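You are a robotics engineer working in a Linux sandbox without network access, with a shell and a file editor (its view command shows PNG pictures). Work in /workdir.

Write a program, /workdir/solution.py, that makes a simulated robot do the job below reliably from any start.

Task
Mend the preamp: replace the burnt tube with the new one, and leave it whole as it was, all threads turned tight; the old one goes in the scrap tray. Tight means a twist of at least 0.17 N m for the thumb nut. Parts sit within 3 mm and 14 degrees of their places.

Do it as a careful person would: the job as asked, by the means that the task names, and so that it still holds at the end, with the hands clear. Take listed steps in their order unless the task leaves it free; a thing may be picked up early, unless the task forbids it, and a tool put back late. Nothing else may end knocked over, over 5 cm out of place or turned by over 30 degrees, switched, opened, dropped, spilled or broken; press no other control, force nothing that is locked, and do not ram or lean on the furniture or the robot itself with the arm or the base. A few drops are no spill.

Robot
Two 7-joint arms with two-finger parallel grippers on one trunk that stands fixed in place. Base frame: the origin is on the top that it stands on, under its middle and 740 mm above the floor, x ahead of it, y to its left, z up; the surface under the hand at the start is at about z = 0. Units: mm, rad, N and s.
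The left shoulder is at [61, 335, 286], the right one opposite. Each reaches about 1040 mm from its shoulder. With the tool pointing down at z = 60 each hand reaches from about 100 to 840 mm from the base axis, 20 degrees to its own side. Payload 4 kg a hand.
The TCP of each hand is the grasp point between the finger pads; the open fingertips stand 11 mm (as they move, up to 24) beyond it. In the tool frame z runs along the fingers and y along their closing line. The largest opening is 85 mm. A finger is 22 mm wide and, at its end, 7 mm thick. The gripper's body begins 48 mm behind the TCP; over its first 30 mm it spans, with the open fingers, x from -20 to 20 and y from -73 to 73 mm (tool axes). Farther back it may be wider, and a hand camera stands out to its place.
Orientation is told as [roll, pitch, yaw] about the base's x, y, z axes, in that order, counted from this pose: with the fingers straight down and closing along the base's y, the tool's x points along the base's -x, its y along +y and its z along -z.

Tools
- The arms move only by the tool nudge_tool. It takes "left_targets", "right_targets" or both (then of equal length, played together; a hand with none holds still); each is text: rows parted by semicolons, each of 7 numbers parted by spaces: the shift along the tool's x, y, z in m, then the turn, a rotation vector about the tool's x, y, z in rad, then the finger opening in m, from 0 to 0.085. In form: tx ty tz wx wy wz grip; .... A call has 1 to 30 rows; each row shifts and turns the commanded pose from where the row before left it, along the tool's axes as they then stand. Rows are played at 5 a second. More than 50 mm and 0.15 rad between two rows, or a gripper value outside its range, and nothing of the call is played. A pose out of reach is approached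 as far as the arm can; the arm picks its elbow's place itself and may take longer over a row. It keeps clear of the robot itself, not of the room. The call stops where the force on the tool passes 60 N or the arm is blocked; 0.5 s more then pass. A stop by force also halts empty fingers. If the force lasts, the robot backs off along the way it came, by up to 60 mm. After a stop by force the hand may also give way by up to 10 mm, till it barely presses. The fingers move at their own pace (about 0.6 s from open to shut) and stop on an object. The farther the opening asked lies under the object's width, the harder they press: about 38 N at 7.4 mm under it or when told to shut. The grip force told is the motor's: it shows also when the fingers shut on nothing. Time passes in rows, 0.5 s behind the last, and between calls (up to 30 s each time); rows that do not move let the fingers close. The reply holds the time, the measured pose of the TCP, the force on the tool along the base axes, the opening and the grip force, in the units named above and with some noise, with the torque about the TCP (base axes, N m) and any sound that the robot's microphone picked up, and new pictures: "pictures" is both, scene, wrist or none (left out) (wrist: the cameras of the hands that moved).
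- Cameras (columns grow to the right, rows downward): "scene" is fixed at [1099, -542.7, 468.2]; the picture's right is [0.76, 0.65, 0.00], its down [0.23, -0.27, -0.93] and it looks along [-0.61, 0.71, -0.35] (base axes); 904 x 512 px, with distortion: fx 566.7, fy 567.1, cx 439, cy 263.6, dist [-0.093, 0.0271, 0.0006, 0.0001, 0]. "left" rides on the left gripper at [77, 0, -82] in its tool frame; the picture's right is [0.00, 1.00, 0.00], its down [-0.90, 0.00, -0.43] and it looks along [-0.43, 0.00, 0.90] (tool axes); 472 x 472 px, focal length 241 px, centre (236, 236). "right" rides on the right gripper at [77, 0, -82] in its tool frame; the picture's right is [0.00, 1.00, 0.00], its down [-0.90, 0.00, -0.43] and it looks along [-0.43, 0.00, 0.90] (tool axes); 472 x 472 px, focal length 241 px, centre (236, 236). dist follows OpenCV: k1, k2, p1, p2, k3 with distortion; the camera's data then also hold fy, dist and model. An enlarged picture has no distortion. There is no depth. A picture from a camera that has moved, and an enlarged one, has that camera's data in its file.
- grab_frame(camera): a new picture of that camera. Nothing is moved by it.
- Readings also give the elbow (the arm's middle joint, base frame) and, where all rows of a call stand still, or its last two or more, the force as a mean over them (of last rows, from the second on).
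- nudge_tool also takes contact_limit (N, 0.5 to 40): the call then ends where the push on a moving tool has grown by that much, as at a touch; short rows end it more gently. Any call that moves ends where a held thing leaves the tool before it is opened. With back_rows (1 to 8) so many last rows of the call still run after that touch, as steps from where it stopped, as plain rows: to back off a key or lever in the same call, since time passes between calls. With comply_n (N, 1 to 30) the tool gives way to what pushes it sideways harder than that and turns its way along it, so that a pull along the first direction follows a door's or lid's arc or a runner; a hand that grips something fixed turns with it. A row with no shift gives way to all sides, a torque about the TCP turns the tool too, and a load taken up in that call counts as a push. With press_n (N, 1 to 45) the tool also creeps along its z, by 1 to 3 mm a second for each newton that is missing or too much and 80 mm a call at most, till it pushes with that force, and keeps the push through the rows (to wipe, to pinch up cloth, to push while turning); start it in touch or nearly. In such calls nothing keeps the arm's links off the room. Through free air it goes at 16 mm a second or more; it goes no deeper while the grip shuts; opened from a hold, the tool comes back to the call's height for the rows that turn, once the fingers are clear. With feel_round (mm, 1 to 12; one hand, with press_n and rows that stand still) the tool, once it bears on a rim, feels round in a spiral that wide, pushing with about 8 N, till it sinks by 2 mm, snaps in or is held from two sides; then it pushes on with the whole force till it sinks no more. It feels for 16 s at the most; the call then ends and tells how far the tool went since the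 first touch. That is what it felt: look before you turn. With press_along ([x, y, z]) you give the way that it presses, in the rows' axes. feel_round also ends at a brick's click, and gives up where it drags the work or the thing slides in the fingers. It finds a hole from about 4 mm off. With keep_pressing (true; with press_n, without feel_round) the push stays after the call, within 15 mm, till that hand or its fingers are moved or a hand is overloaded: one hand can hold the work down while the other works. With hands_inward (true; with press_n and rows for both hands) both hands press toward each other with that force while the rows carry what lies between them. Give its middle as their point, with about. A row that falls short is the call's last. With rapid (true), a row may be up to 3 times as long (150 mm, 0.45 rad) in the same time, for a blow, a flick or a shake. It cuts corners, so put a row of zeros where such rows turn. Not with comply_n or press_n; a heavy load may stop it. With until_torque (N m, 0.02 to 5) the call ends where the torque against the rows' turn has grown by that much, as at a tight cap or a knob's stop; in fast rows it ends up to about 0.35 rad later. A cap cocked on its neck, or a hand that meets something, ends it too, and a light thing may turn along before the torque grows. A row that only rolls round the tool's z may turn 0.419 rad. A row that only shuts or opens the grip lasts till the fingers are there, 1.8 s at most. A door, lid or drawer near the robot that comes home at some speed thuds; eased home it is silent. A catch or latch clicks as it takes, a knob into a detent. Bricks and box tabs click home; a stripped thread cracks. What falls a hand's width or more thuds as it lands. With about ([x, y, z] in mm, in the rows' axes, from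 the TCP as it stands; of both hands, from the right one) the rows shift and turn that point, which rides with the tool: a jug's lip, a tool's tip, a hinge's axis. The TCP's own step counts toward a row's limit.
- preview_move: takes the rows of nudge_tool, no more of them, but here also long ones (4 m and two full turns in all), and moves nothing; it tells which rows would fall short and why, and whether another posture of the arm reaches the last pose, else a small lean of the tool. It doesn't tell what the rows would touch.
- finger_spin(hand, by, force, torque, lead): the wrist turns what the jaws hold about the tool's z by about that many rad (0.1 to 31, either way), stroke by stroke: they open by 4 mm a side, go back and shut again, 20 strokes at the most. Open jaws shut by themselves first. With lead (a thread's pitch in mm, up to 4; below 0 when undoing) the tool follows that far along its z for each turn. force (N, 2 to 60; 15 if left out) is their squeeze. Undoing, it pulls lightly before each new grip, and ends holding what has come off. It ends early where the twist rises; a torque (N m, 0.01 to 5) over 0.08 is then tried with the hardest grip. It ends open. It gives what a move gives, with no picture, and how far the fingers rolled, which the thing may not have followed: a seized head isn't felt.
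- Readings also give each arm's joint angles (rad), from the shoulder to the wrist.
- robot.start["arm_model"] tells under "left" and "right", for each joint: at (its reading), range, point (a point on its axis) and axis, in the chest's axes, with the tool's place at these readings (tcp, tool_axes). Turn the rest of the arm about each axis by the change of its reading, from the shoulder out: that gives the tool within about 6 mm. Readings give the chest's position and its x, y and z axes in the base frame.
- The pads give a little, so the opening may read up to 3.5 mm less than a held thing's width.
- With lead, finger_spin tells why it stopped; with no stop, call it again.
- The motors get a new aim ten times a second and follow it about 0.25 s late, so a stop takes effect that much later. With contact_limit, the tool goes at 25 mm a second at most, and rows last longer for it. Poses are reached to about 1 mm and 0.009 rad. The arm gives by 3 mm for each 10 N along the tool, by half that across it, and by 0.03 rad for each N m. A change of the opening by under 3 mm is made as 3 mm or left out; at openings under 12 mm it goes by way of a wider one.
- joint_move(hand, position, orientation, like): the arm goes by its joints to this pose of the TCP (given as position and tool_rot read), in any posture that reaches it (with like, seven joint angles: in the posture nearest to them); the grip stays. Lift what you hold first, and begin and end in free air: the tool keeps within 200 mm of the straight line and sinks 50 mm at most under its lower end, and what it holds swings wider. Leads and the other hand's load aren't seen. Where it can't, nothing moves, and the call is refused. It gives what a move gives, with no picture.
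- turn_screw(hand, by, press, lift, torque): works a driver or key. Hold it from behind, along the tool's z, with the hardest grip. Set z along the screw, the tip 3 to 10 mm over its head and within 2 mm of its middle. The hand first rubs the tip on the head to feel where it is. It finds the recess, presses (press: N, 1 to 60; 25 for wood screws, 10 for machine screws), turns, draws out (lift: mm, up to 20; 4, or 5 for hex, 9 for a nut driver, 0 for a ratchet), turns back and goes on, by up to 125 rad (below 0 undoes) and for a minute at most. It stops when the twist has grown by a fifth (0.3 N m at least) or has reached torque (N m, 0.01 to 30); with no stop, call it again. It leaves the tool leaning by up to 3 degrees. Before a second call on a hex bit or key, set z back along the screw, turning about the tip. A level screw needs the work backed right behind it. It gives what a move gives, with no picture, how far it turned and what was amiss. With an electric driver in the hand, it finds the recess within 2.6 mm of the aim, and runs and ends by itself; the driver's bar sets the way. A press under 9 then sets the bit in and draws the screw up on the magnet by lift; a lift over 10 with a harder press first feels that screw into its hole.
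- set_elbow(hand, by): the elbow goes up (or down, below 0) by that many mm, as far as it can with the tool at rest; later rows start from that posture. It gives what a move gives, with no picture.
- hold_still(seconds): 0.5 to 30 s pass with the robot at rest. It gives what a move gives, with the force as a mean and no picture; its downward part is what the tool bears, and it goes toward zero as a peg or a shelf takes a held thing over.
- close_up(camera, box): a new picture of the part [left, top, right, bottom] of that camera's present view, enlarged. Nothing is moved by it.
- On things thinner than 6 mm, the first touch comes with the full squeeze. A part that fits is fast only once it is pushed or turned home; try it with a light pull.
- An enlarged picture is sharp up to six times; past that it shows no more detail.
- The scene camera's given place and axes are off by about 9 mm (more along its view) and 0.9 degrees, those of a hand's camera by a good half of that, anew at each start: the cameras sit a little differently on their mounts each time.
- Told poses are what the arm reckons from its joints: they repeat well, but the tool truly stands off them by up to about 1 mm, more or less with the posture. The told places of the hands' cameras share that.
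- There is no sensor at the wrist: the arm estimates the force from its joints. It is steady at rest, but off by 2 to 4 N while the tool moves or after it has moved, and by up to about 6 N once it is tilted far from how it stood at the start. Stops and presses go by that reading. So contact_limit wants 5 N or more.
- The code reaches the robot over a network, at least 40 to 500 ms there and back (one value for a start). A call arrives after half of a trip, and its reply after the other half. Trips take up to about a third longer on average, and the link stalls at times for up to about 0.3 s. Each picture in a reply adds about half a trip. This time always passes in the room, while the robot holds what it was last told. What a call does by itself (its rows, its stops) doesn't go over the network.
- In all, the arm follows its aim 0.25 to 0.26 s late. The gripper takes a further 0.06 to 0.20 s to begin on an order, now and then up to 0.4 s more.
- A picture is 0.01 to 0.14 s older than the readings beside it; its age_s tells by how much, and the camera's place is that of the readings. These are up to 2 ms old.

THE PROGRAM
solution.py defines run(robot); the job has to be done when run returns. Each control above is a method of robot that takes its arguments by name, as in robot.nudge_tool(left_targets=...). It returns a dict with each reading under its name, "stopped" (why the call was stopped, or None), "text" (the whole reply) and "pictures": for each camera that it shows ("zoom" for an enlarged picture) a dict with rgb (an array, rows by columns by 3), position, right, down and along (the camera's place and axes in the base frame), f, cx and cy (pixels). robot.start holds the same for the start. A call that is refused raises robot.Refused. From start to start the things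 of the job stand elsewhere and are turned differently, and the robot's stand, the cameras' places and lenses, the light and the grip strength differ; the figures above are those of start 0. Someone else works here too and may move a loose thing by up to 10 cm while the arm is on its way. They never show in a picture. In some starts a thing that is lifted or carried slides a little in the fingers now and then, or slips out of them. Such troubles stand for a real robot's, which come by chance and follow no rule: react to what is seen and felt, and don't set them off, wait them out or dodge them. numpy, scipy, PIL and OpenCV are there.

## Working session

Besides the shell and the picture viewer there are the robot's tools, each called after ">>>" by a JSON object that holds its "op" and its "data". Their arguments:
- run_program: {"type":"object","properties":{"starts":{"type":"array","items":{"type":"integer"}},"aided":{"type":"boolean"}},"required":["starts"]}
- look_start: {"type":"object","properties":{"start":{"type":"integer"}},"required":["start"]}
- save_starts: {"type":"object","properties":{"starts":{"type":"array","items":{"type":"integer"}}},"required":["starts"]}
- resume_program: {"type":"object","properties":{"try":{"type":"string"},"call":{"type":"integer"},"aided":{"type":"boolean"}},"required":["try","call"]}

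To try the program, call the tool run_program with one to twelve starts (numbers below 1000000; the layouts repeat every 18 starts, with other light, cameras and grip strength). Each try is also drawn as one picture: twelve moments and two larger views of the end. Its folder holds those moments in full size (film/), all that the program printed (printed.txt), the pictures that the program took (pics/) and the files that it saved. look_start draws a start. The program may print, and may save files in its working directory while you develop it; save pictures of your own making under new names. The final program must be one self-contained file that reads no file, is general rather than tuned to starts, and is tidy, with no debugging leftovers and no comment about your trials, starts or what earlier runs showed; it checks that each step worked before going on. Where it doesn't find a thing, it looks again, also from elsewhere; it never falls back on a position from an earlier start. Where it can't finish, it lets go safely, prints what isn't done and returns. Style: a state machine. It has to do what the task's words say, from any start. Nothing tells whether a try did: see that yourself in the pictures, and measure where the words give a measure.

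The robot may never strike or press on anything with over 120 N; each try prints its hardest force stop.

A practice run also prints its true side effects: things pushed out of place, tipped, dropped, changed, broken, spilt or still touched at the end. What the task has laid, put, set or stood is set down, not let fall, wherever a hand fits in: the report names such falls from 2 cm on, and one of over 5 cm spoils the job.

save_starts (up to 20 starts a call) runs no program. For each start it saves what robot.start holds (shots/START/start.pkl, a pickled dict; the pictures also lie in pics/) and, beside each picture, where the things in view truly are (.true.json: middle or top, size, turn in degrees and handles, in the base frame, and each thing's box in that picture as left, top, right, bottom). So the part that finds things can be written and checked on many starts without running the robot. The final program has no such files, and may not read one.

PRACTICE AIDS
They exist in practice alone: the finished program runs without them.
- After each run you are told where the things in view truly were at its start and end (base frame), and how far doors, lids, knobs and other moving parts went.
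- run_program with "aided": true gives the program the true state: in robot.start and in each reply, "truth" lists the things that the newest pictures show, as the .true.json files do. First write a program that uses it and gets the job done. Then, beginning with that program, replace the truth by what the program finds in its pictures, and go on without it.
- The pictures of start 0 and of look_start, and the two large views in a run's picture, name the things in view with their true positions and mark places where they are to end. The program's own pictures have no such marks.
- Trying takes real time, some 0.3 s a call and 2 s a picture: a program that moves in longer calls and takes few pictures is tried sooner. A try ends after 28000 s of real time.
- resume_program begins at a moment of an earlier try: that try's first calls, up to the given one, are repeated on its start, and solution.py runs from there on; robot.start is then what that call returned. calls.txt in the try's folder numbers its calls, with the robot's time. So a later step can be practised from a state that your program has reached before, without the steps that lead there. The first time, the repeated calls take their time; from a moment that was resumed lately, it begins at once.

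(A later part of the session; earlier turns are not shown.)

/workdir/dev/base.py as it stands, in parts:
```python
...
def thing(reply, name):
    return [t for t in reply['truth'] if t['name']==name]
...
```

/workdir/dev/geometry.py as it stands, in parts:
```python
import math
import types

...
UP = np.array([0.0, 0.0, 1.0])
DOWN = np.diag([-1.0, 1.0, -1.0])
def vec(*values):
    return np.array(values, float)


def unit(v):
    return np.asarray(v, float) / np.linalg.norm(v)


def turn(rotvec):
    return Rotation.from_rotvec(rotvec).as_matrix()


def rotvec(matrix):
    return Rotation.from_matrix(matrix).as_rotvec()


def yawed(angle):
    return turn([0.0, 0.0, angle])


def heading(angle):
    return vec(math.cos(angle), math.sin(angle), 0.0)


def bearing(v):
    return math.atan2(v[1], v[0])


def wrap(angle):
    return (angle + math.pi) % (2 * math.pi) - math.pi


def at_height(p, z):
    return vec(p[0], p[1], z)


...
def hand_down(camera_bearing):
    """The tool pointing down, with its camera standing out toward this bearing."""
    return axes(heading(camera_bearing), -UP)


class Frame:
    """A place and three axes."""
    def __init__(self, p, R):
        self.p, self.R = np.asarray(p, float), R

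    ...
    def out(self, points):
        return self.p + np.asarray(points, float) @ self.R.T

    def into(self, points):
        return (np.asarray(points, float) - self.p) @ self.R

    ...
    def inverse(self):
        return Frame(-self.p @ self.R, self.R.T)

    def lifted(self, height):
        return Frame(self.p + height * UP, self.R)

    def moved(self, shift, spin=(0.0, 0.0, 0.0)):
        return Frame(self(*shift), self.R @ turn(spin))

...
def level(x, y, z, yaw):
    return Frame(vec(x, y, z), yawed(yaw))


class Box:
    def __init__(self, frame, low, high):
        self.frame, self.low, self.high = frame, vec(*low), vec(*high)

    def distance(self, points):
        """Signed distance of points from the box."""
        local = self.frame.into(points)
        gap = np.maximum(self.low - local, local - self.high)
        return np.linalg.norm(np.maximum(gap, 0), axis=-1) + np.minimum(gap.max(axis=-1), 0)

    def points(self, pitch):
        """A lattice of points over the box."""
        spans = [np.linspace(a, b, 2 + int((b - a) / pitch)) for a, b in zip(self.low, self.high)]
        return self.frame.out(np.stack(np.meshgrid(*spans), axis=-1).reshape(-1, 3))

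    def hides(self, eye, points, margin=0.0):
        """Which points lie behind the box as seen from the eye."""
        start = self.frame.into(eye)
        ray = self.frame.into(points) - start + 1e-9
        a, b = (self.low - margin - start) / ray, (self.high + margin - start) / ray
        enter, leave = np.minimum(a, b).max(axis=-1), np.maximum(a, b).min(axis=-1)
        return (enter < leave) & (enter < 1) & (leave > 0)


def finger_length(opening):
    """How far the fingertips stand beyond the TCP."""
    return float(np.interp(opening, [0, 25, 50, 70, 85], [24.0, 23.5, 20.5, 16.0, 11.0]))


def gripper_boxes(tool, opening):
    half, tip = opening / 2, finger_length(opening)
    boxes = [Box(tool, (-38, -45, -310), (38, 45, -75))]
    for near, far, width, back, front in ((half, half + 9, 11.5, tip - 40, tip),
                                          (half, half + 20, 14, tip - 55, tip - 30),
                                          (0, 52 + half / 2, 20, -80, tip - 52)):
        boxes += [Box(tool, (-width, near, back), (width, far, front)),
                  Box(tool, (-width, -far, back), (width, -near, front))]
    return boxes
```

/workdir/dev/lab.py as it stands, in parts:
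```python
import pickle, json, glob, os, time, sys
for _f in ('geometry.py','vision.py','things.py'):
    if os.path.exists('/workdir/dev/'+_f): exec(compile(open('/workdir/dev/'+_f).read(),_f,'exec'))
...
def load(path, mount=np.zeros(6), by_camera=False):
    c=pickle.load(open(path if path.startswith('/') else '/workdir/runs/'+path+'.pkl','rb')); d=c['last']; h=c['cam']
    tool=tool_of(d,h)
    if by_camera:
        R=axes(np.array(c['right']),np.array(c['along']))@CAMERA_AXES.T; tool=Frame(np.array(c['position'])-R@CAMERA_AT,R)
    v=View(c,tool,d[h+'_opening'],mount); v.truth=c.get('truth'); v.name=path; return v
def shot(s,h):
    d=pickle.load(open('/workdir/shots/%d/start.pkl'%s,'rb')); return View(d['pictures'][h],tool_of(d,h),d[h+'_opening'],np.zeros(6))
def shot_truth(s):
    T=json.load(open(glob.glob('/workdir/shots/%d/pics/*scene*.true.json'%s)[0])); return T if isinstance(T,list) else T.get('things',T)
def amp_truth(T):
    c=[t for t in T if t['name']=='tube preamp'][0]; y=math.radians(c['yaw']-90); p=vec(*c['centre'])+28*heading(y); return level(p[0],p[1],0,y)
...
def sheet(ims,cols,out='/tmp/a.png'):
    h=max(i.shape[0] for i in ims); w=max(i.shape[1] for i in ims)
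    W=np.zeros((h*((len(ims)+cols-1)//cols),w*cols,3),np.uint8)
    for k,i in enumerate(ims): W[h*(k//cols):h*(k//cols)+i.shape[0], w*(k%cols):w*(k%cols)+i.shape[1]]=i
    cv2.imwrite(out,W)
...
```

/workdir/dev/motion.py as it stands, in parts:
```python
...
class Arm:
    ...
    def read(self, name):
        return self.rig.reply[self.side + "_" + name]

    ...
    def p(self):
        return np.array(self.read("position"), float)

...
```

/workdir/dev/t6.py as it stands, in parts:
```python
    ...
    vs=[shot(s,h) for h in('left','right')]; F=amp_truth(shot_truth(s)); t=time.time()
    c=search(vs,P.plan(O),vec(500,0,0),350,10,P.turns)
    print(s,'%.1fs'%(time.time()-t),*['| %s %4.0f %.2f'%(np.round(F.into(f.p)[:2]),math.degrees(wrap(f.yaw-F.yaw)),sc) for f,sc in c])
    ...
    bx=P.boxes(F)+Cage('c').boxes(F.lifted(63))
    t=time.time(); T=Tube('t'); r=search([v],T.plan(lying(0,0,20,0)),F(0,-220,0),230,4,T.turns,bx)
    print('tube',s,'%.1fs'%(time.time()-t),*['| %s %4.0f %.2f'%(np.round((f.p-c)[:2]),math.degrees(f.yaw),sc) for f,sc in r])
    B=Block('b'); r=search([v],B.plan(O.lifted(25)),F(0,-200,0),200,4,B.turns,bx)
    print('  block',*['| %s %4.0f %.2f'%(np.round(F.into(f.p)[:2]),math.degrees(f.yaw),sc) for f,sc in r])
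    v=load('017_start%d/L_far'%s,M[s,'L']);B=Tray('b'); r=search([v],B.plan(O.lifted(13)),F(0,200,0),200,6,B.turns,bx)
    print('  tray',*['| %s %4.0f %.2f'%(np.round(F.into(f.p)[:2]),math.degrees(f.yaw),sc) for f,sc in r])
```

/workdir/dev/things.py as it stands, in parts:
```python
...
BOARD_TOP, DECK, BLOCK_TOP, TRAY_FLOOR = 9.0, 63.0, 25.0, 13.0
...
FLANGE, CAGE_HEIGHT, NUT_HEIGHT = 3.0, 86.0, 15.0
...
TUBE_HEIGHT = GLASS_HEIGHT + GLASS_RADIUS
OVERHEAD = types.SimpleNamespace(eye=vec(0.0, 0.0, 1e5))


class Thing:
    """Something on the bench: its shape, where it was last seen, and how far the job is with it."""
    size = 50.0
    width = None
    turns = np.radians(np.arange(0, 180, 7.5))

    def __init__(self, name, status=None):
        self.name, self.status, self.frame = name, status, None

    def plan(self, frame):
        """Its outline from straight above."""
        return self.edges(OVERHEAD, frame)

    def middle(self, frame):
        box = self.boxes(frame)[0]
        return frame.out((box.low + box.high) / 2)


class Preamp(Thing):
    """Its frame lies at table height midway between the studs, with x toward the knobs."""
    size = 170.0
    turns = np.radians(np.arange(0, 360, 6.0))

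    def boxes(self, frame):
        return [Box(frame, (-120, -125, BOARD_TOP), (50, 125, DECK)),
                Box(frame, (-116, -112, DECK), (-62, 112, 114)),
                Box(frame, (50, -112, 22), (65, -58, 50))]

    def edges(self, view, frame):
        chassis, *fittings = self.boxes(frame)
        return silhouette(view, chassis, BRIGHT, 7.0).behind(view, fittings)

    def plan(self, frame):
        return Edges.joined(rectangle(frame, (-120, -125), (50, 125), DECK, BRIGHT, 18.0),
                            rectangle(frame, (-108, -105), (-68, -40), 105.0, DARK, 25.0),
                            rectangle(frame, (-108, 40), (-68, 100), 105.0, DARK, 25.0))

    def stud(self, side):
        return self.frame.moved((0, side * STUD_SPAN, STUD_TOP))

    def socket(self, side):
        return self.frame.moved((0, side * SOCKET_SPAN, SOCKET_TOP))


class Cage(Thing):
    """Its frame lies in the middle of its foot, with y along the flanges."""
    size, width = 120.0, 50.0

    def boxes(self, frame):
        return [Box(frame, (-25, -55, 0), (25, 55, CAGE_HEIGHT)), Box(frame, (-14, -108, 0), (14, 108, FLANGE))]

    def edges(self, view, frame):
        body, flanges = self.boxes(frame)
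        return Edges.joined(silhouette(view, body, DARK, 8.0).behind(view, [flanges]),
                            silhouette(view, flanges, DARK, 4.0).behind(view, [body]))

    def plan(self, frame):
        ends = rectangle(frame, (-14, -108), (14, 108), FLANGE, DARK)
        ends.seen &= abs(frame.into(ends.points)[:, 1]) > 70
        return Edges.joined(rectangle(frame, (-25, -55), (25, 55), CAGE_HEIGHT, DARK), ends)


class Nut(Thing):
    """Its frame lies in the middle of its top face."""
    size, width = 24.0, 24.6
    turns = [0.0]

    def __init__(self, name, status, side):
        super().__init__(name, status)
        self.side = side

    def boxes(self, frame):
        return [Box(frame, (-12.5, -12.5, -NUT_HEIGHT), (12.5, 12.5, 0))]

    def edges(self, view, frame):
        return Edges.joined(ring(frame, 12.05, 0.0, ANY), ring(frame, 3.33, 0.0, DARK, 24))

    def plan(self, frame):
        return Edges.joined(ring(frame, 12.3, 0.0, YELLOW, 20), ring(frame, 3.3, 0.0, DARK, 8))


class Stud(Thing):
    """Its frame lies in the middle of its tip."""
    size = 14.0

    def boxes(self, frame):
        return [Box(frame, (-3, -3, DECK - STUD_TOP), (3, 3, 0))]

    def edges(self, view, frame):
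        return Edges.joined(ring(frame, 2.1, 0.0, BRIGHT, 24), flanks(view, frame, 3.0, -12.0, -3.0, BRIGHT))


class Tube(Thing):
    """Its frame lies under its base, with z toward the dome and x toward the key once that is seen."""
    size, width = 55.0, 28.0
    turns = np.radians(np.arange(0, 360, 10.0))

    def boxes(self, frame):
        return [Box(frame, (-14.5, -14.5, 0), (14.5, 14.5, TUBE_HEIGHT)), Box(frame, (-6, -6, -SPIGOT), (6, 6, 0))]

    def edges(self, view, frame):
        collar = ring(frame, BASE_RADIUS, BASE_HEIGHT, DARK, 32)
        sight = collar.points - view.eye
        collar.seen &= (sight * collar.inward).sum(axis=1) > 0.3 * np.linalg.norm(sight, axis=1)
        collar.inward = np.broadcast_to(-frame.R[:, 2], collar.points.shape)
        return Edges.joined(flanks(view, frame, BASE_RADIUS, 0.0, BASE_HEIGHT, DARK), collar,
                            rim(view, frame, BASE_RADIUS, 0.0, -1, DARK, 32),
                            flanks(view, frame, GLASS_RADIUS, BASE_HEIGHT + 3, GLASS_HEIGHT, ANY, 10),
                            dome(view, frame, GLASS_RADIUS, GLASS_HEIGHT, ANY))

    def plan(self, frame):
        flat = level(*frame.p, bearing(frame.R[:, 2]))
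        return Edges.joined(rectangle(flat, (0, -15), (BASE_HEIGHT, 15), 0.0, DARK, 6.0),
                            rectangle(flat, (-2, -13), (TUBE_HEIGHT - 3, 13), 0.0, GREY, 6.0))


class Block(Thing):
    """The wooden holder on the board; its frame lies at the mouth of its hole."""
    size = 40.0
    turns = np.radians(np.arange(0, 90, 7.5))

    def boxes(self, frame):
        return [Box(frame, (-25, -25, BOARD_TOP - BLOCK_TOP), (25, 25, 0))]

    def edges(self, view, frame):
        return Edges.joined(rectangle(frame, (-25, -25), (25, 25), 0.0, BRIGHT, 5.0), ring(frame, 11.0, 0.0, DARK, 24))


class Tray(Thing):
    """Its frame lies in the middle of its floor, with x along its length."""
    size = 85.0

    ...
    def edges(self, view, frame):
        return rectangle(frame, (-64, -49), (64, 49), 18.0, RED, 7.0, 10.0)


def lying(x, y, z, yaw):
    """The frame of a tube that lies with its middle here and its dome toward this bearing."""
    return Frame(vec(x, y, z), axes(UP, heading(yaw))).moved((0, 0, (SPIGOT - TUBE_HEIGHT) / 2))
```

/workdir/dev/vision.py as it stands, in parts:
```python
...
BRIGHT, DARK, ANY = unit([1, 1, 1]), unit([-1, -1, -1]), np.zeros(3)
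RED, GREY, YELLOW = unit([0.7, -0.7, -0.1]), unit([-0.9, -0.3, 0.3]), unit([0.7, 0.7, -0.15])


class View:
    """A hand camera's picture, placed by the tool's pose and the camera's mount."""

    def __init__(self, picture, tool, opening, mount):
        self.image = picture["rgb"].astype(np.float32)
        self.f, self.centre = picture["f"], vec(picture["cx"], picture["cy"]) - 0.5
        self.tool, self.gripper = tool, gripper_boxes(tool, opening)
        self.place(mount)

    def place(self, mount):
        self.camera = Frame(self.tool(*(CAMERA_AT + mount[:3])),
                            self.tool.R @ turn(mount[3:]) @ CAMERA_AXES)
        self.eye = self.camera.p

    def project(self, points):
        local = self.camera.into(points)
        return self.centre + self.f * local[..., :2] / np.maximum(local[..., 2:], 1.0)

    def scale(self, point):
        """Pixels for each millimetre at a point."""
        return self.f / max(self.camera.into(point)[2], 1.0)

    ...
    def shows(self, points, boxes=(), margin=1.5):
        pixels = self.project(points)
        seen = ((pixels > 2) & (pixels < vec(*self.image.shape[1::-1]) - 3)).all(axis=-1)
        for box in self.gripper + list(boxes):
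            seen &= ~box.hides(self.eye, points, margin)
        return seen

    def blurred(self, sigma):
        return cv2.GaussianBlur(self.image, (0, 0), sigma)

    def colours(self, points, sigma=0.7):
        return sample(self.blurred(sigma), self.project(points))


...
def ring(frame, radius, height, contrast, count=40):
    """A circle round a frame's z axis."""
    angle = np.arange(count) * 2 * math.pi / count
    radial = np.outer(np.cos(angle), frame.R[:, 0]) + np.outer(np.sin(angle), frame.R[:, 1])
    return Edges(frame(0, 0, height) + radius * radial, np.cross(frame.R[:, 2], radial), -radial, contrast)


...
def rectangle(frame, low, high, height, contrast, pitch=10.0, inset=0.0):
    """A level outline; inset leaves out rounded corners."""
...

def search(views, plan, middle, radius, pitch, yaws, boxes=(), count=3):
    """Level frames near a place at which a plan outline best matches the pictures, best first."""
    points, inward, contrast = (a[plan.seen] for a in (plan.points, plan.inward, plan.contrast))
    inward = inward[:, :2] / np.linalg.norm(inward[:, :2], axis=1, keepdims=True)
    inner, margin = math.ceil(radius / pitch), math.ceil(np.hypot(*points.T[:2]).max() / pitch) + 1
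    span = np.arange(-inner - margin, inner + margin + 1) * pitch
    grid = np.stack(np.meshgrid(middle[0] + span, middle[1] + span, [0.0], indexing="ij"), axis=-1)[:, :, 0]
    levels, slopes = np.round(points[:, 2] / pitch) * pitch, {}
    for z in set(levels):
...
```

```bash
cd /workdir/dev; python3 - <<'E'
s=open('vision.py').read()
s=s[:s.index('def search(')]
s+='''def paints(colours):
    """How likely each colour is each paint of the palette, along a new last axis."""
    red, green, blue = np.moveaxis(np.log(colours + 15), -1, 0)
    shade = np.stack([(red + green + blue) / 3, red - blue, red - 2 * green + blue], axis=-1)
    centres, spreads = np.moveaxis(np.array(list(PALETTE.values())), 1, 0)
    odds = np.exp(-0.5 * (((shade[..., None, :] - centres) / spreads) ** 2).sum(axis=-1)) + 1e-5
    return odds / odds.sum(axis=-1, keepdims=True)


def likeness(chances, names):
    """From -1 to 1: whether these are the named paints, or with "not" in front any others."""
    names = names.split()
    value = 2 * chances[..., [name in names for name in PALETTE]].sum(axis=-1) - 1
    return -value if names[0] == "not" else value


def search(views, patches, middle, radius, pitch, yaws, boxes=(), count=3):
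    """Level frames near a place at which a pattern of painted patches best matches, best first."""
    inner = math.ceil(radius / pitch)
    margin = math.ceil(max(np.hypot(*points.T[:2]).max() for points, _ in patches) / pitch) + 1
    span = np.arange(-inner - margin, inner + margin + 1) * pitch
    grid = np.stack(np.meshgrid(middle[0] + span, middle[1] + span, [0.0], indexing="ij"), axis=-1)[:, :, 0]
    size, scores = 2 * inner + 1, np.zeros((len(yaws), 2 * inner + 1, 2 * inner + 1))
    for points, names in patches:
        plane, total, number = grid + points[0, 2] * UP, 0.0, 0
        for view in views:
            blur = max(0.5, 0.35 * pitch * view.scale(at_height(middle, points[0, 2])))
            seen = view.shows(plane, boxes)
            total, number = total + seen * likeness(paints(view.colours(plane, blur)), names), number + seen
        match = total / np.maximum(number, 1) / len(points) / len(patches)
        for score, yaw in zip(scores, yaws):
            for i, j, _ in np.round(points @ yawed(yaw).T / pitch).astype(int) + margin:
                score += match[i:i + size, j:j + size]
    found = []
    for _ in range(count):
        k, i, j = np.unravel_index(scores.argmax(), scores.shape)
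        found.append((level(*grid[i + margin, j + margin], yaws[k]), float(scores[k, i, j])))
        near = margin // 2 + 1
        scores[:, max(i - near, 0):i + near + 1, max(j - near, 0):j + near + 1] = -1
    return found
'''
s=s.replace('''RED, GREY, YELLOW = unit([0.7, -0.7, -0.1]), unit([-0.9, -0.3, 0.3]), unit([0.7, 0.7, -0.15])
''','''RED = unit([0.7, -0.7, -0.1])

# Middle and spread of each paint in log brightness, warmth and redness.
PALETTE = {"brown": [(4.65, 0.48, 0.16), (0.45, 0.13, 0.08)],
           "wood": [(5.05, 0.50, -0.11), (0.40, 0.15, 0.08)],
           "cream": [(5.30, 0.12, -0.04), (0.28, 0.11, 0.07)],
           "white": [(5.58, 0.03, -0.02), (0.08, 0.10, 0.07)],
           "grey": [(4.55, 0.08, 0.02), (0.28, 0.14, 0.08)],
           "black": [(3.75, 0.02, 0.02), (0.40, 0.16, 0.10)],
           "red": [(4.85, 0.76, 0.60), (0.45, 0.25, 0.18)],
           "brass": [(5.05, 1.05, -0.42), (0.45, 0.35, 0.20)]}
''')
s=s.replace('''        seen = ((pixels > 2) & (pixels < vec(*self.image.shape[1::-1]) - 3)).all(axis=-1)
''','''        seen = ((pixels > 2) & (pixels < vec(*self.image.shape[1::-1]) - 3)).all(axis=-1)
        seen &= self.camera.into(points)[..., 2] > 20
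''')
open('vision.py','w').write(s)
import re
t=open('things.py').read()
def sub(old_start, old_end, new, after):
    global t
    i=t.index(after); a=t.index(old_start,i); b=t.index(old_end,a); t=t[:a]+new+t[b:]
t=t.replace('OVERHEAD = types.SimpleNamespace(eye=vec(0.0, 0.0, 1e5))\n','''ORIGIN = level(0, 0, 0, 0)


def patch(low, high, z, pitch):
    """Level points that fill a rectangle."""
    return np.unique(Box(ORIGIN, (*low, z), (*high, z)).points(pitch), axis=0)


def border(low, high, z, pitch):
    return rectangle(ORIGIN, low, high, z, ANY, pitch).points


def circle(radius, z, count):
    return ring(ORIGIN, radius, z, ANY, count).points
''')
sub('    def plan','    def middle','','class Thing')
sub('    def plan','    def stud','''    def pattern(self, z):
        return [(border((-52, -115), (42, 115), z + DECK, 25.0), "cream white"),
                (np.vstack([patch((-102, y), (-78, y + 44), z + 110, 22.0) for y in (-95, 48)]), "grey black"),
                (border((-142, -147), (78, 147), z + BOARD_TOP, 25.0), "brown red")]

''','class Preamp')
sub('    def plan','\n\nclass Nut','''    def pattern(self, z):
        return [(patch((-21, -51), (21, 51), z + CAGE_HEIGHT, 10.0), "black grey"),
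                (np.vstack([patch((-10, y), (10, y + 30), z + FLANGE, 10.0) for y in (-104, 74)]), "black grey"),
                (border((-22, -116), (22, 116), z, 10.0), "not black grey")]
''','class Cage')
sub('    def plan','\n\nclass Stud','''    def pattern(self, z):
        return [(np.vstack([circle(10.0, z, 14), circle(6.5, z, 8)]), "brass white"),
                (circle(0.5, z, 2), "not white cream wood"), (circle(18.0, z, 16), "not brass white")]
''','class Nut')
sub('    def plan','\n\nclass Block','''    def pattern(self, z):
        """As it lies, with its middle at this height."""
        return [(patch((-27, -11), (-12, 11), z, 5.0), "black"),
                (patch((-5, -7), (34, 7), z, 5.0), "grey black"),
                (border((-44, -20), (46, 20), z, 6.0), "not grey black")]
''','class Tube')
t=t.replace('''ring(frame, 11.0, 0.0, DARK, 24))
''','''ring(frame, 11.0, 0.0, DARK, 24))

    def pattern(self, z):
        return [(border((-20, -20), (20, 20), z, 8.0), "wood cream white"),
                (circle(5.0, z, 6), "brown black grey"), (border((-34, -34), (34, 34), z, 8.0), "brown")]
''')
t=t.replace('''RED, 7.0, 10.0)
''','''RED, 7.0, 10.0)

    def pattern(self, z):
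        return [(border((-57, -42), (57, 42), z + 14, 10.0), "red"),
                (border((-74, -59), (74, 59), z + 14, 10.0), "not red")]
''')
open('things.py','w').write(t)
E
sed -i '/^import types$/d' geometry.py
sed -i 's/P.plan(O)/P.pattern(0)/; s/T.plan(lying(0,0,20,0))/T.pattern(20)/; s/B.plan(O.lifted(25))/B.pattern(25)/; s/B.plan(O.lifted(13))/B.pattern(13)/' t6.py; python3 t6.py
```

```text
0 0.1s | [-5.  0.]    0 0.28 | [-125.   40.]  144 0.05 | [295. -40.] -180 0.05
1 0.1s | [-5. 10.]    0 0.40 | [ 295. -290.] -180 0.12 | [ 295. -160.] -180 0.09
2 0.1s | [5. 0.]    0 0.41 | [-255.  -50.]    0 0.09 | [-115.  -30.] -144 0.08
3 0.1s | [5. 0.]    0 0.41 | [295. 170.] -180 0.06 | [295. -70.] -180 0.05
4 0.1s | [5. 0.]    0 0.45 | [-335.   80.] -180 0.12 | [-325.  -70.]    0 0.12
5 0.2s | [ 6. -0.]    3 0.46 | [-114.   49.]  135 0.10 | [374.  57.] -165 0.07
6 0.1s | [5. 0.]    0 0.44 | [-345.   70.]  -18 0.11 | [-335.  -80.]    0 0.07
7 0.1s | [  5. -10.]    0 0.41 | [295. 210.] -180 0.15 | [-125.   20.]  144 0.12
8 0.1s | [5. 0.]    0 0.63 | [-115.   50.]  138 0.17 | [ 15. 120.]   54 0.17
9 0.1s | [ 5. 10.]    0 0.51 | [245.  70.]   90 0.07 | [-175.    0.] -180 0.07
10 0.1s | [-8. -0.]   -3 0.52 | [416. -85.]  -45 0.14 | [359.  71.] -147 0.10
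11 0.1s | [-1.  7.]    3 0.20 | [-355.   -7.]  147 0.10 | [423.   7.] -153 0.09
12 0.1s | [5. 0.]    0 0.49 | [ 245. -150.]  -90 0.17 | [345. 210.]    0 0.16
13 0.1s | [ 5. 10.]    0 0.49 | [345.  20.] -180 0.16 | [345. 200.] -180 0.14
14 0.1s | [5. 0.]    0 0.34 | [ 295. -230.] -180 0.15 | [ 295. -110.] -180 0.07
15 0.1s | [-5.  0.]    0 0.32 | [345. 170.] -180 0.16 | [345.  50.] -180 0.16
16 0.1s | [5. 0.]    0 0.42 | [295. 220.]  174 0.14 | [-125.   30.]  144 0.08
17 0.1s | [-1.  7.]   -3 0.42 | [-383.  -35.]  -45 0.07 | [-114.   64.]  135 0.06
tube 0 0.2s | [-1. -2.]  -10 0.44 | [-241.  246.]   90 0.20 | [-241. -170.] -100 0.20
  block | [   4. -200.]    0 0.81 | [   4. -168.]    0 0.41 | [  40. -200.]    0 0.39
  tray | [  6. 218.]    0 0.96 | [-54. 218.]  172 0.31 | [ 66. 212.]  172 0.26
tube 1 0.2s | [ 0. -3.]  100 0.57 | [-260. -127.] -100 0.21 | [  8. 213.]  -90 0.19
  block | [   4. -200.]   82 0.91 | [ -28. -200.]    0 0.48 | [   4. -168.]    0 0.46
  tray | [  6. 218.]    0 0.97 | [-54. 218.]  172 0.33 | [ 66. 218.]    7 0.28
tube 5 0.2s | [0. 1.] -100 0.55 | [-180.  181.]  130 0.17 | [-172.  145.] -110 0.16
  block | [   6. -200.]   53 0.91 | [  42. -208.]   15 0.41 | [ -31. -208.]   75 0.41
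  tray | [  4. 213.]   45 0.97 | [ 4. 60.]  135 0.26 | [ 81. 204.]   30 0.26
tube 12 0.2s | [-1. -2.] -140 0.63 | [19. 34.]  -90 0.31 | [-145. -246.] -100 0.23
  block | [   4. -200.]   53 0.91 | [  40. -208.]   60 0.43 | [140. -32.]   60 0.39
  tray | [  6. 218.]    0 0.95 | [-54. 218.]  172 0.33 | [ 66. 218.]    0 0.30
```

```bash
cd /workdir/dev; sed -i 's/border((-20, -20), (20, 20), z, 8.0), "wood/border((-22, -22), (22, 22), z, 5.0), "wood/; s/border((-34, -34), (34, 34), z, 8.0), "brown"/border((-30, -30), (30, 30), z, 6.0), "brown"/' things.py; python3 t6.py | grep block; cat > t7.py <<'E'
exec(open('/workdir/dev/lab.py').read())
P=Preamp('p')
COL=np.array([(60,80,140),(80,170,220),(180,220,230),(255,255,255),(128,128,128),(0,0,0),(0,0,255),(0,230,230)],np.uint8)
ims=[]
for s,h in ((0,'right'),(11,'left'),(11,'right'),(15,'left')):
    v=shot(s,h); F=amp_truth(shot_truth(s))
    print([round(float(likeness(paints(v.colours(F.out(p))),n).mean()),2) for p,n in P.pattern(0)],[round(float(v.shows(F.out(p)).mean()),2) for p,n in P.pattern(0)])
    ims.append(COL[paints(v.blurred(0.7)).argmax(-1)])
sheet(ims,4)
E
python3 t7.py
```

```text
  block | [   4. -200.]    0 0.83 | [136. -12.]    7 0.39 | [  40. -200.]    7 0.38
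  block | [   4. -200.]    0 0.92 | [ -28. -200.]    7 0.44 | [  40. -200.]   82 0.44
  block | [   6. -200.]   45 0.92 | [  40. -206.]   22 0.41 | [ -28. -206.]   68 0.40
  block | [   4. -200.]    0 0.88 | [  40. -200.]    7 0.42 | [ -28. -208.]   22 0.39
[0.02, 0.73, -0.01] [1.0, 1.0, 1.0]
[-0.51, 0.67, 0.16] [1.0, 1.0, 1.0]
[-0.18, 0.89, -0.1] [1.0, 1.0, 1.0]
[0.6, 0.66, 0.02] [1.0, 1.0, 1.0]
```

View /tmp/a.png

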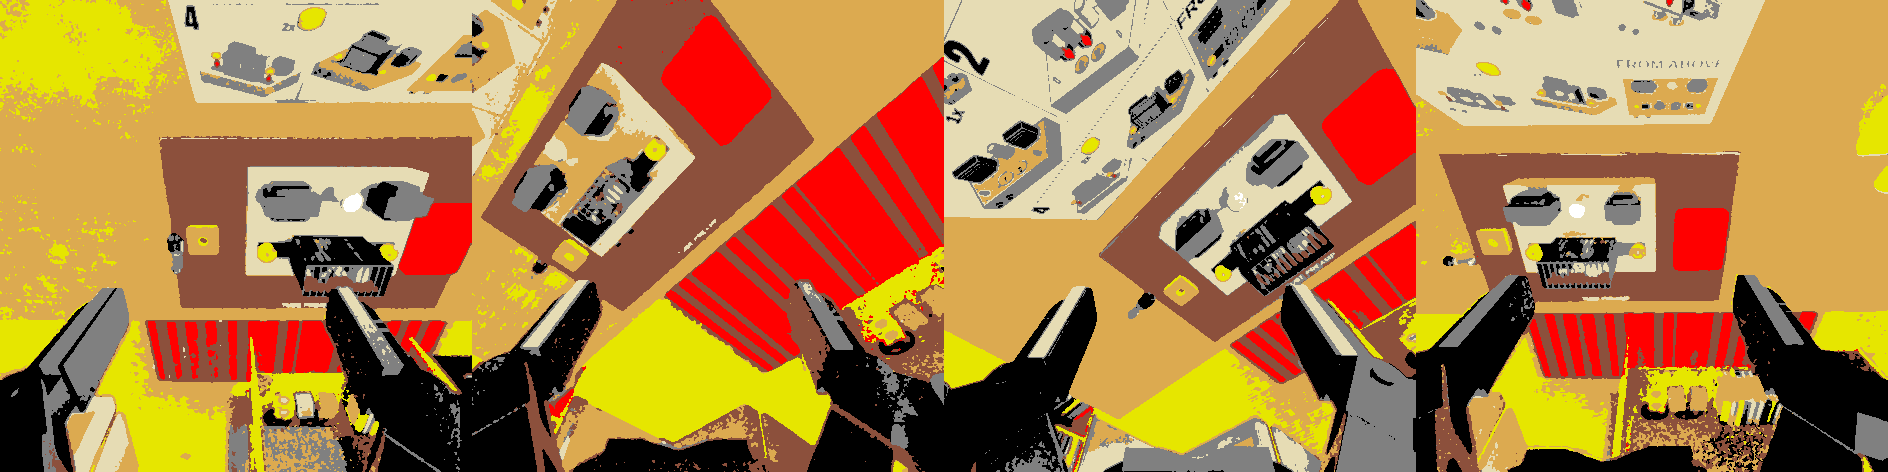

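```bash
cd /workdir/dev; cat > arm.py <<'E'


# ---------------------------------------------------------------- the arms

class Trouble(Exception):
    """A step did not work out; the state machine picks up from where things now are."""


class Rig:
    """The robot, its newest readings and what it has heard."""

    def __init__(self, robot):
        self.robot, self.readings, self.sounds = robot, dict(robot.start), []
        self.arms = [Arm(self, "right", -1.0), Arm(self, "left", 1.0)]

    def call(self, name, **arguments):
        reply = getattr(self.robot, name)(**arguments)
        self.readings.update(reply)
        if reply.get("heard"):
            self.sounds.append(str(reply["heard"]))
        return reply

    def heard(self, sound):
        """Whether this sound came since it was last asked for."""
        others = [text for text in self.sounds if sound not in text]
        came, self.sounds = len(others) < len(self.sounds), others
        return came


class Arm:
    UPPER, FORE, HAND = 421.0, 314.5, 310.0

    def __init__(self, rig, side, sign):
        self.rig, self.side, self.sign = rig, side, sign
        self.shoulder = vec(61.0, 335.0 * sign, 286.0)
        self.home = Frame((370.0, 440.0 * sign, 340.0), hand_down(0.0))
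        self.lens = rig.readings["pictures"][side]
        self.mount, self.gain = np.zeros(6), np.ones(3)
        self.aim, self.grip = self.tool, min(85.0, self.opening)
        self.load = self.hold = None

    def read(self, name):
        return self.rig.readings[self.side + "_" + name]

    @property
    def tool(self):
        return Frame(self.read("position"), Rotation.from_euler("xyz", self.read("tool_rot")).as_matrix() @ DOWN)

    @property
    def opening(self):
        return self.read("opening")

    def carrying(self, place):
        """The tool's pose that has the load at this place."""
        return place @ self.hold.inverse()

    # Reach

    def posture(self, pose):
        """Stretch, wrist bend, wrist roll and forearm direction at this pose, with the elbow up."""
        span = pose(0, 0, -self.HAND) - self.shoulder
        stretch = np.linalg.norm(span)
        cosine = (self.FORE ** 2 + stretch ** 2 - self.UPPER ** 2) / (2 * self.FORE * stretch)
        fore = turn(unit(np.cross(UP, span)) * math.acos(np.clip(cosine, -1, 1))) @ unit(span)
        hinge = np.cross(fore, pose.R[:, 2])
        roll = self.sign * math.atan2(-hinge @ pose.R[:, 0], -hinge @ pose.R[:, 1])
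        return stretch, math.acos(np.clip(fore @ pose.R[:, 2], -1, 1)), roll, fore

    def ease(self, *poses, stop=2.95):
        """How far the hardest of these poses lies within reach, roughly in mm."""
        return min(min(722 - stretch, stretch - 280, 200 * (1.97 - bend), 200 * (bend - 0.25), 200 * (stop - abs(roll)))
                   for stretch, bend, roll, _ in map(self.posture, poses))

    def raised(self, pose, height):
        """The pose lifted toward this height as far as the arm reaches."""
        for z in np.arange(height, pose.p[2], -10.0):
            if self.ease(pose.lifted(z - pose.p[2]), stop=4) > 0:
                return pose.lifted(z - pose.p[2])
        return pose

    def vantage(self, point, distance, roll=0.0):
        """A pose that points at a place from above, leaning no more than the reach asks."""
        away = bearing(point - self.shoulder)
        for lean in np.arange(0, 1.0, 0.15):
            R = turn(lean * np.cross(heading(away), UP)) @ hand_down(away + roll)
            pose = Frame(point - distance * R[:, 2], R)
            if self.ease(pose) > 10:
                break
        return pose

    def room(self, pose, opening, boxes, extra=None):
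        """The least gap between these boxes and the hand, the forearm and extra points of the tool."""
        points = hand_points(round(opening))
        if extra is not None:
            points = np.vstack([points, extra])
        slack = 0.04 * np.linalg.norm(points - vec(0, 0, 20), axis=1)
        forearm = pose(0, 0, -self.HAND) - np.outer([0, 80, 160, 240], self.posture(pose)[3])
        points, slack = np.vstack([pose.out(points), forearm]), np.append(slack, [70] * 4)
        return min((box.distance(points) - slack).min() for box in boxes)

    # Rows

    def path(self, start, goal, step=35.0, arc=0.14):
        """Poses along a straight line, rolling the way round that spares the wrist's stop."""
        relative = start.R.T @ goal.R
        swing = np.cross(UP, relative[:, 2])
        swing *= math.acos(np.clip(relative[2, 2], -1, 1)) / max(np.linalg.norm(swing), 1e-9)
        twist = rotvec(turn(-swing) @ relative)[2]

        def between(share):
            return Frame(start.p + share * (goal.p - start.p), start.R @ turn(share * swing) @ yawed(share * twist))

        roll = self.read("joint angles")[6]
        for share in np.linspace(0, 1, 9):
            roll += wrap(self.posture(between(share))[2] - roll)
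        if abs(roll) > math.pi + 0.1:
            twist -= self.sign * math.copysign(2 * math.pi, roll)
        count = math.ceil(max(np.linalg.norm(goal.p - start.p) / step,
                              math.hypot(np.linalg.norm(swing), twist) / arc, 1))
        return [between(k / count) for k in range(1, count + 1)]

    def row(self, pose):
        """One row toward a pose, rounded as the robot rounds it; the aim follows."""
        shift, spin = np.round(self.aim.into(pose.p), 1), np.round(rotvec(self.aim.R.T @ pose.R), 3)
        self.aim = self.aim.moved(shift, spin)
        return "%.4f %.4f %.4f %.3f %.3f %.3f %.4f" % (*(shift / 1000), *spin, self.grip / 1000)

    def line(self, goal, step=35.0, arc=0.14):
        return [self.row(pose) for pose in self.path(self.aim, goal, step, arc)]

    def rest(self, count=1, grip=None):
        self.grip = self.grip if grip is None else grip
        return [self.row(self.aim) for _ in range(count)]

    def play(self, rows, **options):
        """Plays rows and tells why they were stopped, if they were."""
        stopped = None
        while rows and not stopped:
            targets = {self.side + "_targets": "; ".join(rows[:30])}
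            stopped, rows = self.rig.call("nudge_tool", **targets, **options)["stopped"], rows[30:]
        if stopped:
            self.aim = self.tool
        if self.load and abs(self.opening - self.load.width) > 4.5:
            lost, self.load = self.load, None
            lost.frame, lost.status = self.tool @ self.hold, "lost"
            raise Trouble(f"the {lost.name} has left the fingers")
        return stopped

    # Moves

    def move(self, *poses, step=35.0):
        """Goes through free air and comes to rest."""
        rows = [row for pose in poses for row in self.line(pose, step)]
        stopped = self.play(rows + self.rest(1))
        off = self.tool.inverse() @ poses[-1]
        if stopped or np.linalg.norm(off.p) > 4 or np.linalg.norm(rotvec(off.R)) > 0.04:
            self.aim = self.tool
            raise Trouble(f"the {self.side} hand did not get to its pose: {stopped or 'it fell short'}")

    def settle(self, pose):
        """Goes to a pose near by and trims off what the joints' friction leaves."""
        self.move(pose, step=10.0)
        for _ in range(4):
            off = pose.p - self.tool.p
            if np.hypot(*off[:2]) < 0.3:
                break
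            self.play(self.line(Frame(self.aim.p + at_height(off, 0), self.aim.R)) + self.rest(1))

    def feel(self, height, limit=7.0, step=1.5):
        """Goes straight up or down by this much, and tells whether something was in the way."""
        return bool(self.play(self.line(self.aim.lifted(height), step), contact_limit=limit))

    def set_grip(self, opening):
        self.play(self.rest(1, opening) + self.rest(1))

    def seize(self, thing):
        """Shuts the fingers on a thing where it was last seen."""
        before = self.grip
        self.set_grip(max(thing.width - 12, 0))
        if abs(self.opening - thing.width) > 3.5:
            self.set_grip(before)
            raise Trouble(f"the fingers did not shut on the {thing.name}")
        hold = self.tool.inverse() @ thing.frame
        hold.p[1] -= thing.middle(hold)[1]
        self.load, self.hold = thing, hold
        thing.frame, thing.status = None, "held"

    def release(self, opening, status):
        thing, self.load = self.load, None
        thing.frame, thing.status = self.tool @ self.hold, status
        self.set_grip(opening)

    # Pictures

    def view(self, picture):
        return View(picture, self.tool, self.opening, self.mount, self.gain)

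    def look(self, point=None, radius=None):
        """A picture from this hand: all of it, or the part within a radius of a place."""
        if point is None:
            return self.view(self.rig.call("grab_frame", camera=self.side)["pictures"][self.side])
        whole = self.view(self.lens)
        size = min(whole.image.shape[:2])
        half = int(np.clip(radius * whole.scale(point), size / 12 + 1, size / 2))
        left, top = np.clip(whole.project(point) - half, 0, size - 2 * half).astype(int).tolist()
        box = [left, top, left + 2 * half, top + 2 * half]
        return self.view(self.rig.call("close_up", camera=self.side, box=box)["pictures"]["zoom"])
E
python3 - <<'E'
g=open('geometry.py').read()
g=g.replace("import math\n","import functools\nimport itertools\nimport math\n")
g=g[:g.index('def gripper_boxes')]+'''def gripper_boxes(tool, opening):
    half, tip = opening / 2, finger_length(opening)
    boxes = [Box(tool, (-38, -45, -300), (38, 45, -75))]
    for near, far, width, back, front in ((half, half + 7.5, 11, tip - 38, tip),
                                          (half, half + 13, 8, tip - 38, tip - 9),
                                          (half, half + 22, 14, tip - 55, tip - 30),
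                                          (0, 52 + half / 2, 20, -80, tip - 54)):
        boxes += [Box(tool, (-width, near, back), (width, far, front)),
                  Box(tool, (-width, -far, back), (width, -near, front))]
    return boxes


@functools.lru_cache(maxsize=None)
def hand_points(opening):
    """Points all over the gripper, its camera and its fittings, in the tool's frame."""
    body, *fingers = gripper_boxes(ORIGIN, opening)
    fittings = [Box(ORIGIN, (62, -18, -112), (98, 18, -72)), Box(ORIGIN, (-58, -22, -128), (-38, 22, -78)),
                Box(ORIGIN, (38, -35, -180), (85, 35, -145))]
    return np.vstack([box.points(45.0) for box in [body] + fittings] + [box.points(14.0) for box in fingers[:4]]
                     + [box.points(25.0) for box in fingers[4:]])
'''
g=g.replace('''class Box:''','''ORIGIN = level(0, 0, 0, 0)


class Box:''')
g=g.replace("self.p, self.R = np.asarray(p, float), R","self.p, self.R = np.array(p, float), R")
open('geometry.py','w').write(g)
v=open('vision.py').read()
v=v.replace("tool, opening, mount):","tool, opening, mount, gain):").replace("self.tool, self.gripper = tool, gripper_boxes(tool, opening)","self.tool, self.gripper, self.gain = tool, gripper_boxes(tool, opening), gain")
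v=v.replace("paints(view.colours(plane, blur))","paints(view.gain * view.colours(plane, blur))")
open('vision.py','w').write(v)
t=open('things.py').read()
t=t.replace("ORIGIN = level(0, 0, 0, 0)\n","")
t=t.replace('''(border((-52, -115), (42, 115), z + DECK, 25.0), "cream white")''','''(border((-45, -116), (42, 116), z + DECK, 25.0), "cream white wood")''')
t=t.replace("border((-142, -147), (78, 147), z + BOARD_TOP, 25.0)","border((-145, -150), (80, 150), z + 30, 25.0)")
t=t.replace("Box(frame, (-120, -125, BOARD_TOP), (50, 125, DECK))","Box(frame, (-119.8, -124.6, BOARD_TOP), (49.8, 124.6, DECK))")
open('things.py','w').write(t)
l=open('lab.py').read()
l=l.replace("d[h+'_opening'],mount)","d[h+'_opening'],mount,np.ones(3))").replace("np.zeros(6))\ndef shot_truth","np.zeros(6),np.ones(3))\ndef shot_truth").replace("('geometry.py','vision.py','things.py')","('geometry.py','vision.py','things.py','arm.py','bench.py','job.py')")
open('lab.py','w').write(l)
E
python3 t6.py | head -18 | cut -c1-70
```

```text
0 0.2s | [-5.  0.]    0 0.61 | [-125.   30.]  144 0.24 | [175. -50.] -
1 0.2s | [ 5. 10.]    0 0.67 | [-125.   40.]  144 0.23 | [-375.  290.]
2 0.2s | [ 5. 10.]    0 0.56 | [-225. -160.]    0 0.23 | [-115.   40.]
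3 0.2s | [5. 0.]    0 0.63 | [-125.   20.]  144 0.25 | [175. -70.] -18
4 0.2s | [5. 0.]    0 0.56 | [-125.   20.]  144 0.27 | [-305.   20.]  
5 0.2s | [ 6. -0.]    3 0.61 | [-121.   42.]  141 0.20 | [-22. 368.]  
6 0.2s | [-5.  0.]    0 0.60 | [-125.   30.]  144 0.24 | [175. 180.] -
7 0.2s | [5. 0.]    0 0.64 | [-125.   20.]  144 0.29 | [ 185. -110.] -
8 0.2s | [5. 0.]    0 0.65 | [-115.  -30.] -144 0.33 | [-205.   90.]  
9 0.2s | [5. 0.]    0 0.61 | [-115.  -30.] -144 0.25 | [-235.  130.]  
10 0.2s | [-1.  7.]    3 0.63 | [ 48. 382.]  -45 0.20 | [  63. -339.] 
11 0.2s | [-8. -0.]    3 0.47 | [ 63. 339.]  -81 0.29 | [-227.   64.] 
12 0.2s | [-5.  0.]    0 0.72 | [175. -80.] -180 0.26 | [-125.   20.] 
13 0.2s | [ 5. 10.]    0 0.73 | [-125.   20.]  144 0.27 | [185. -60.] 
14 0.2s | [5. 0.]    0 0.55 | [-125.   30.]  144 0.27 | [175. -50.] -1
15 0.2s | [-5.  0.]    0 0.51 | [-125.   30.]  138 0.25 | [-285.  250.
16 0.2s | [5. 0.]    0 0.67 | [-125.   30.]  144 0.26 | [-375.  280.] 
17 0.2s | [-1.  7.]   -3 0.65 | [ 70. 361.]  -63 0.27 | [-58. 318.]  -
```

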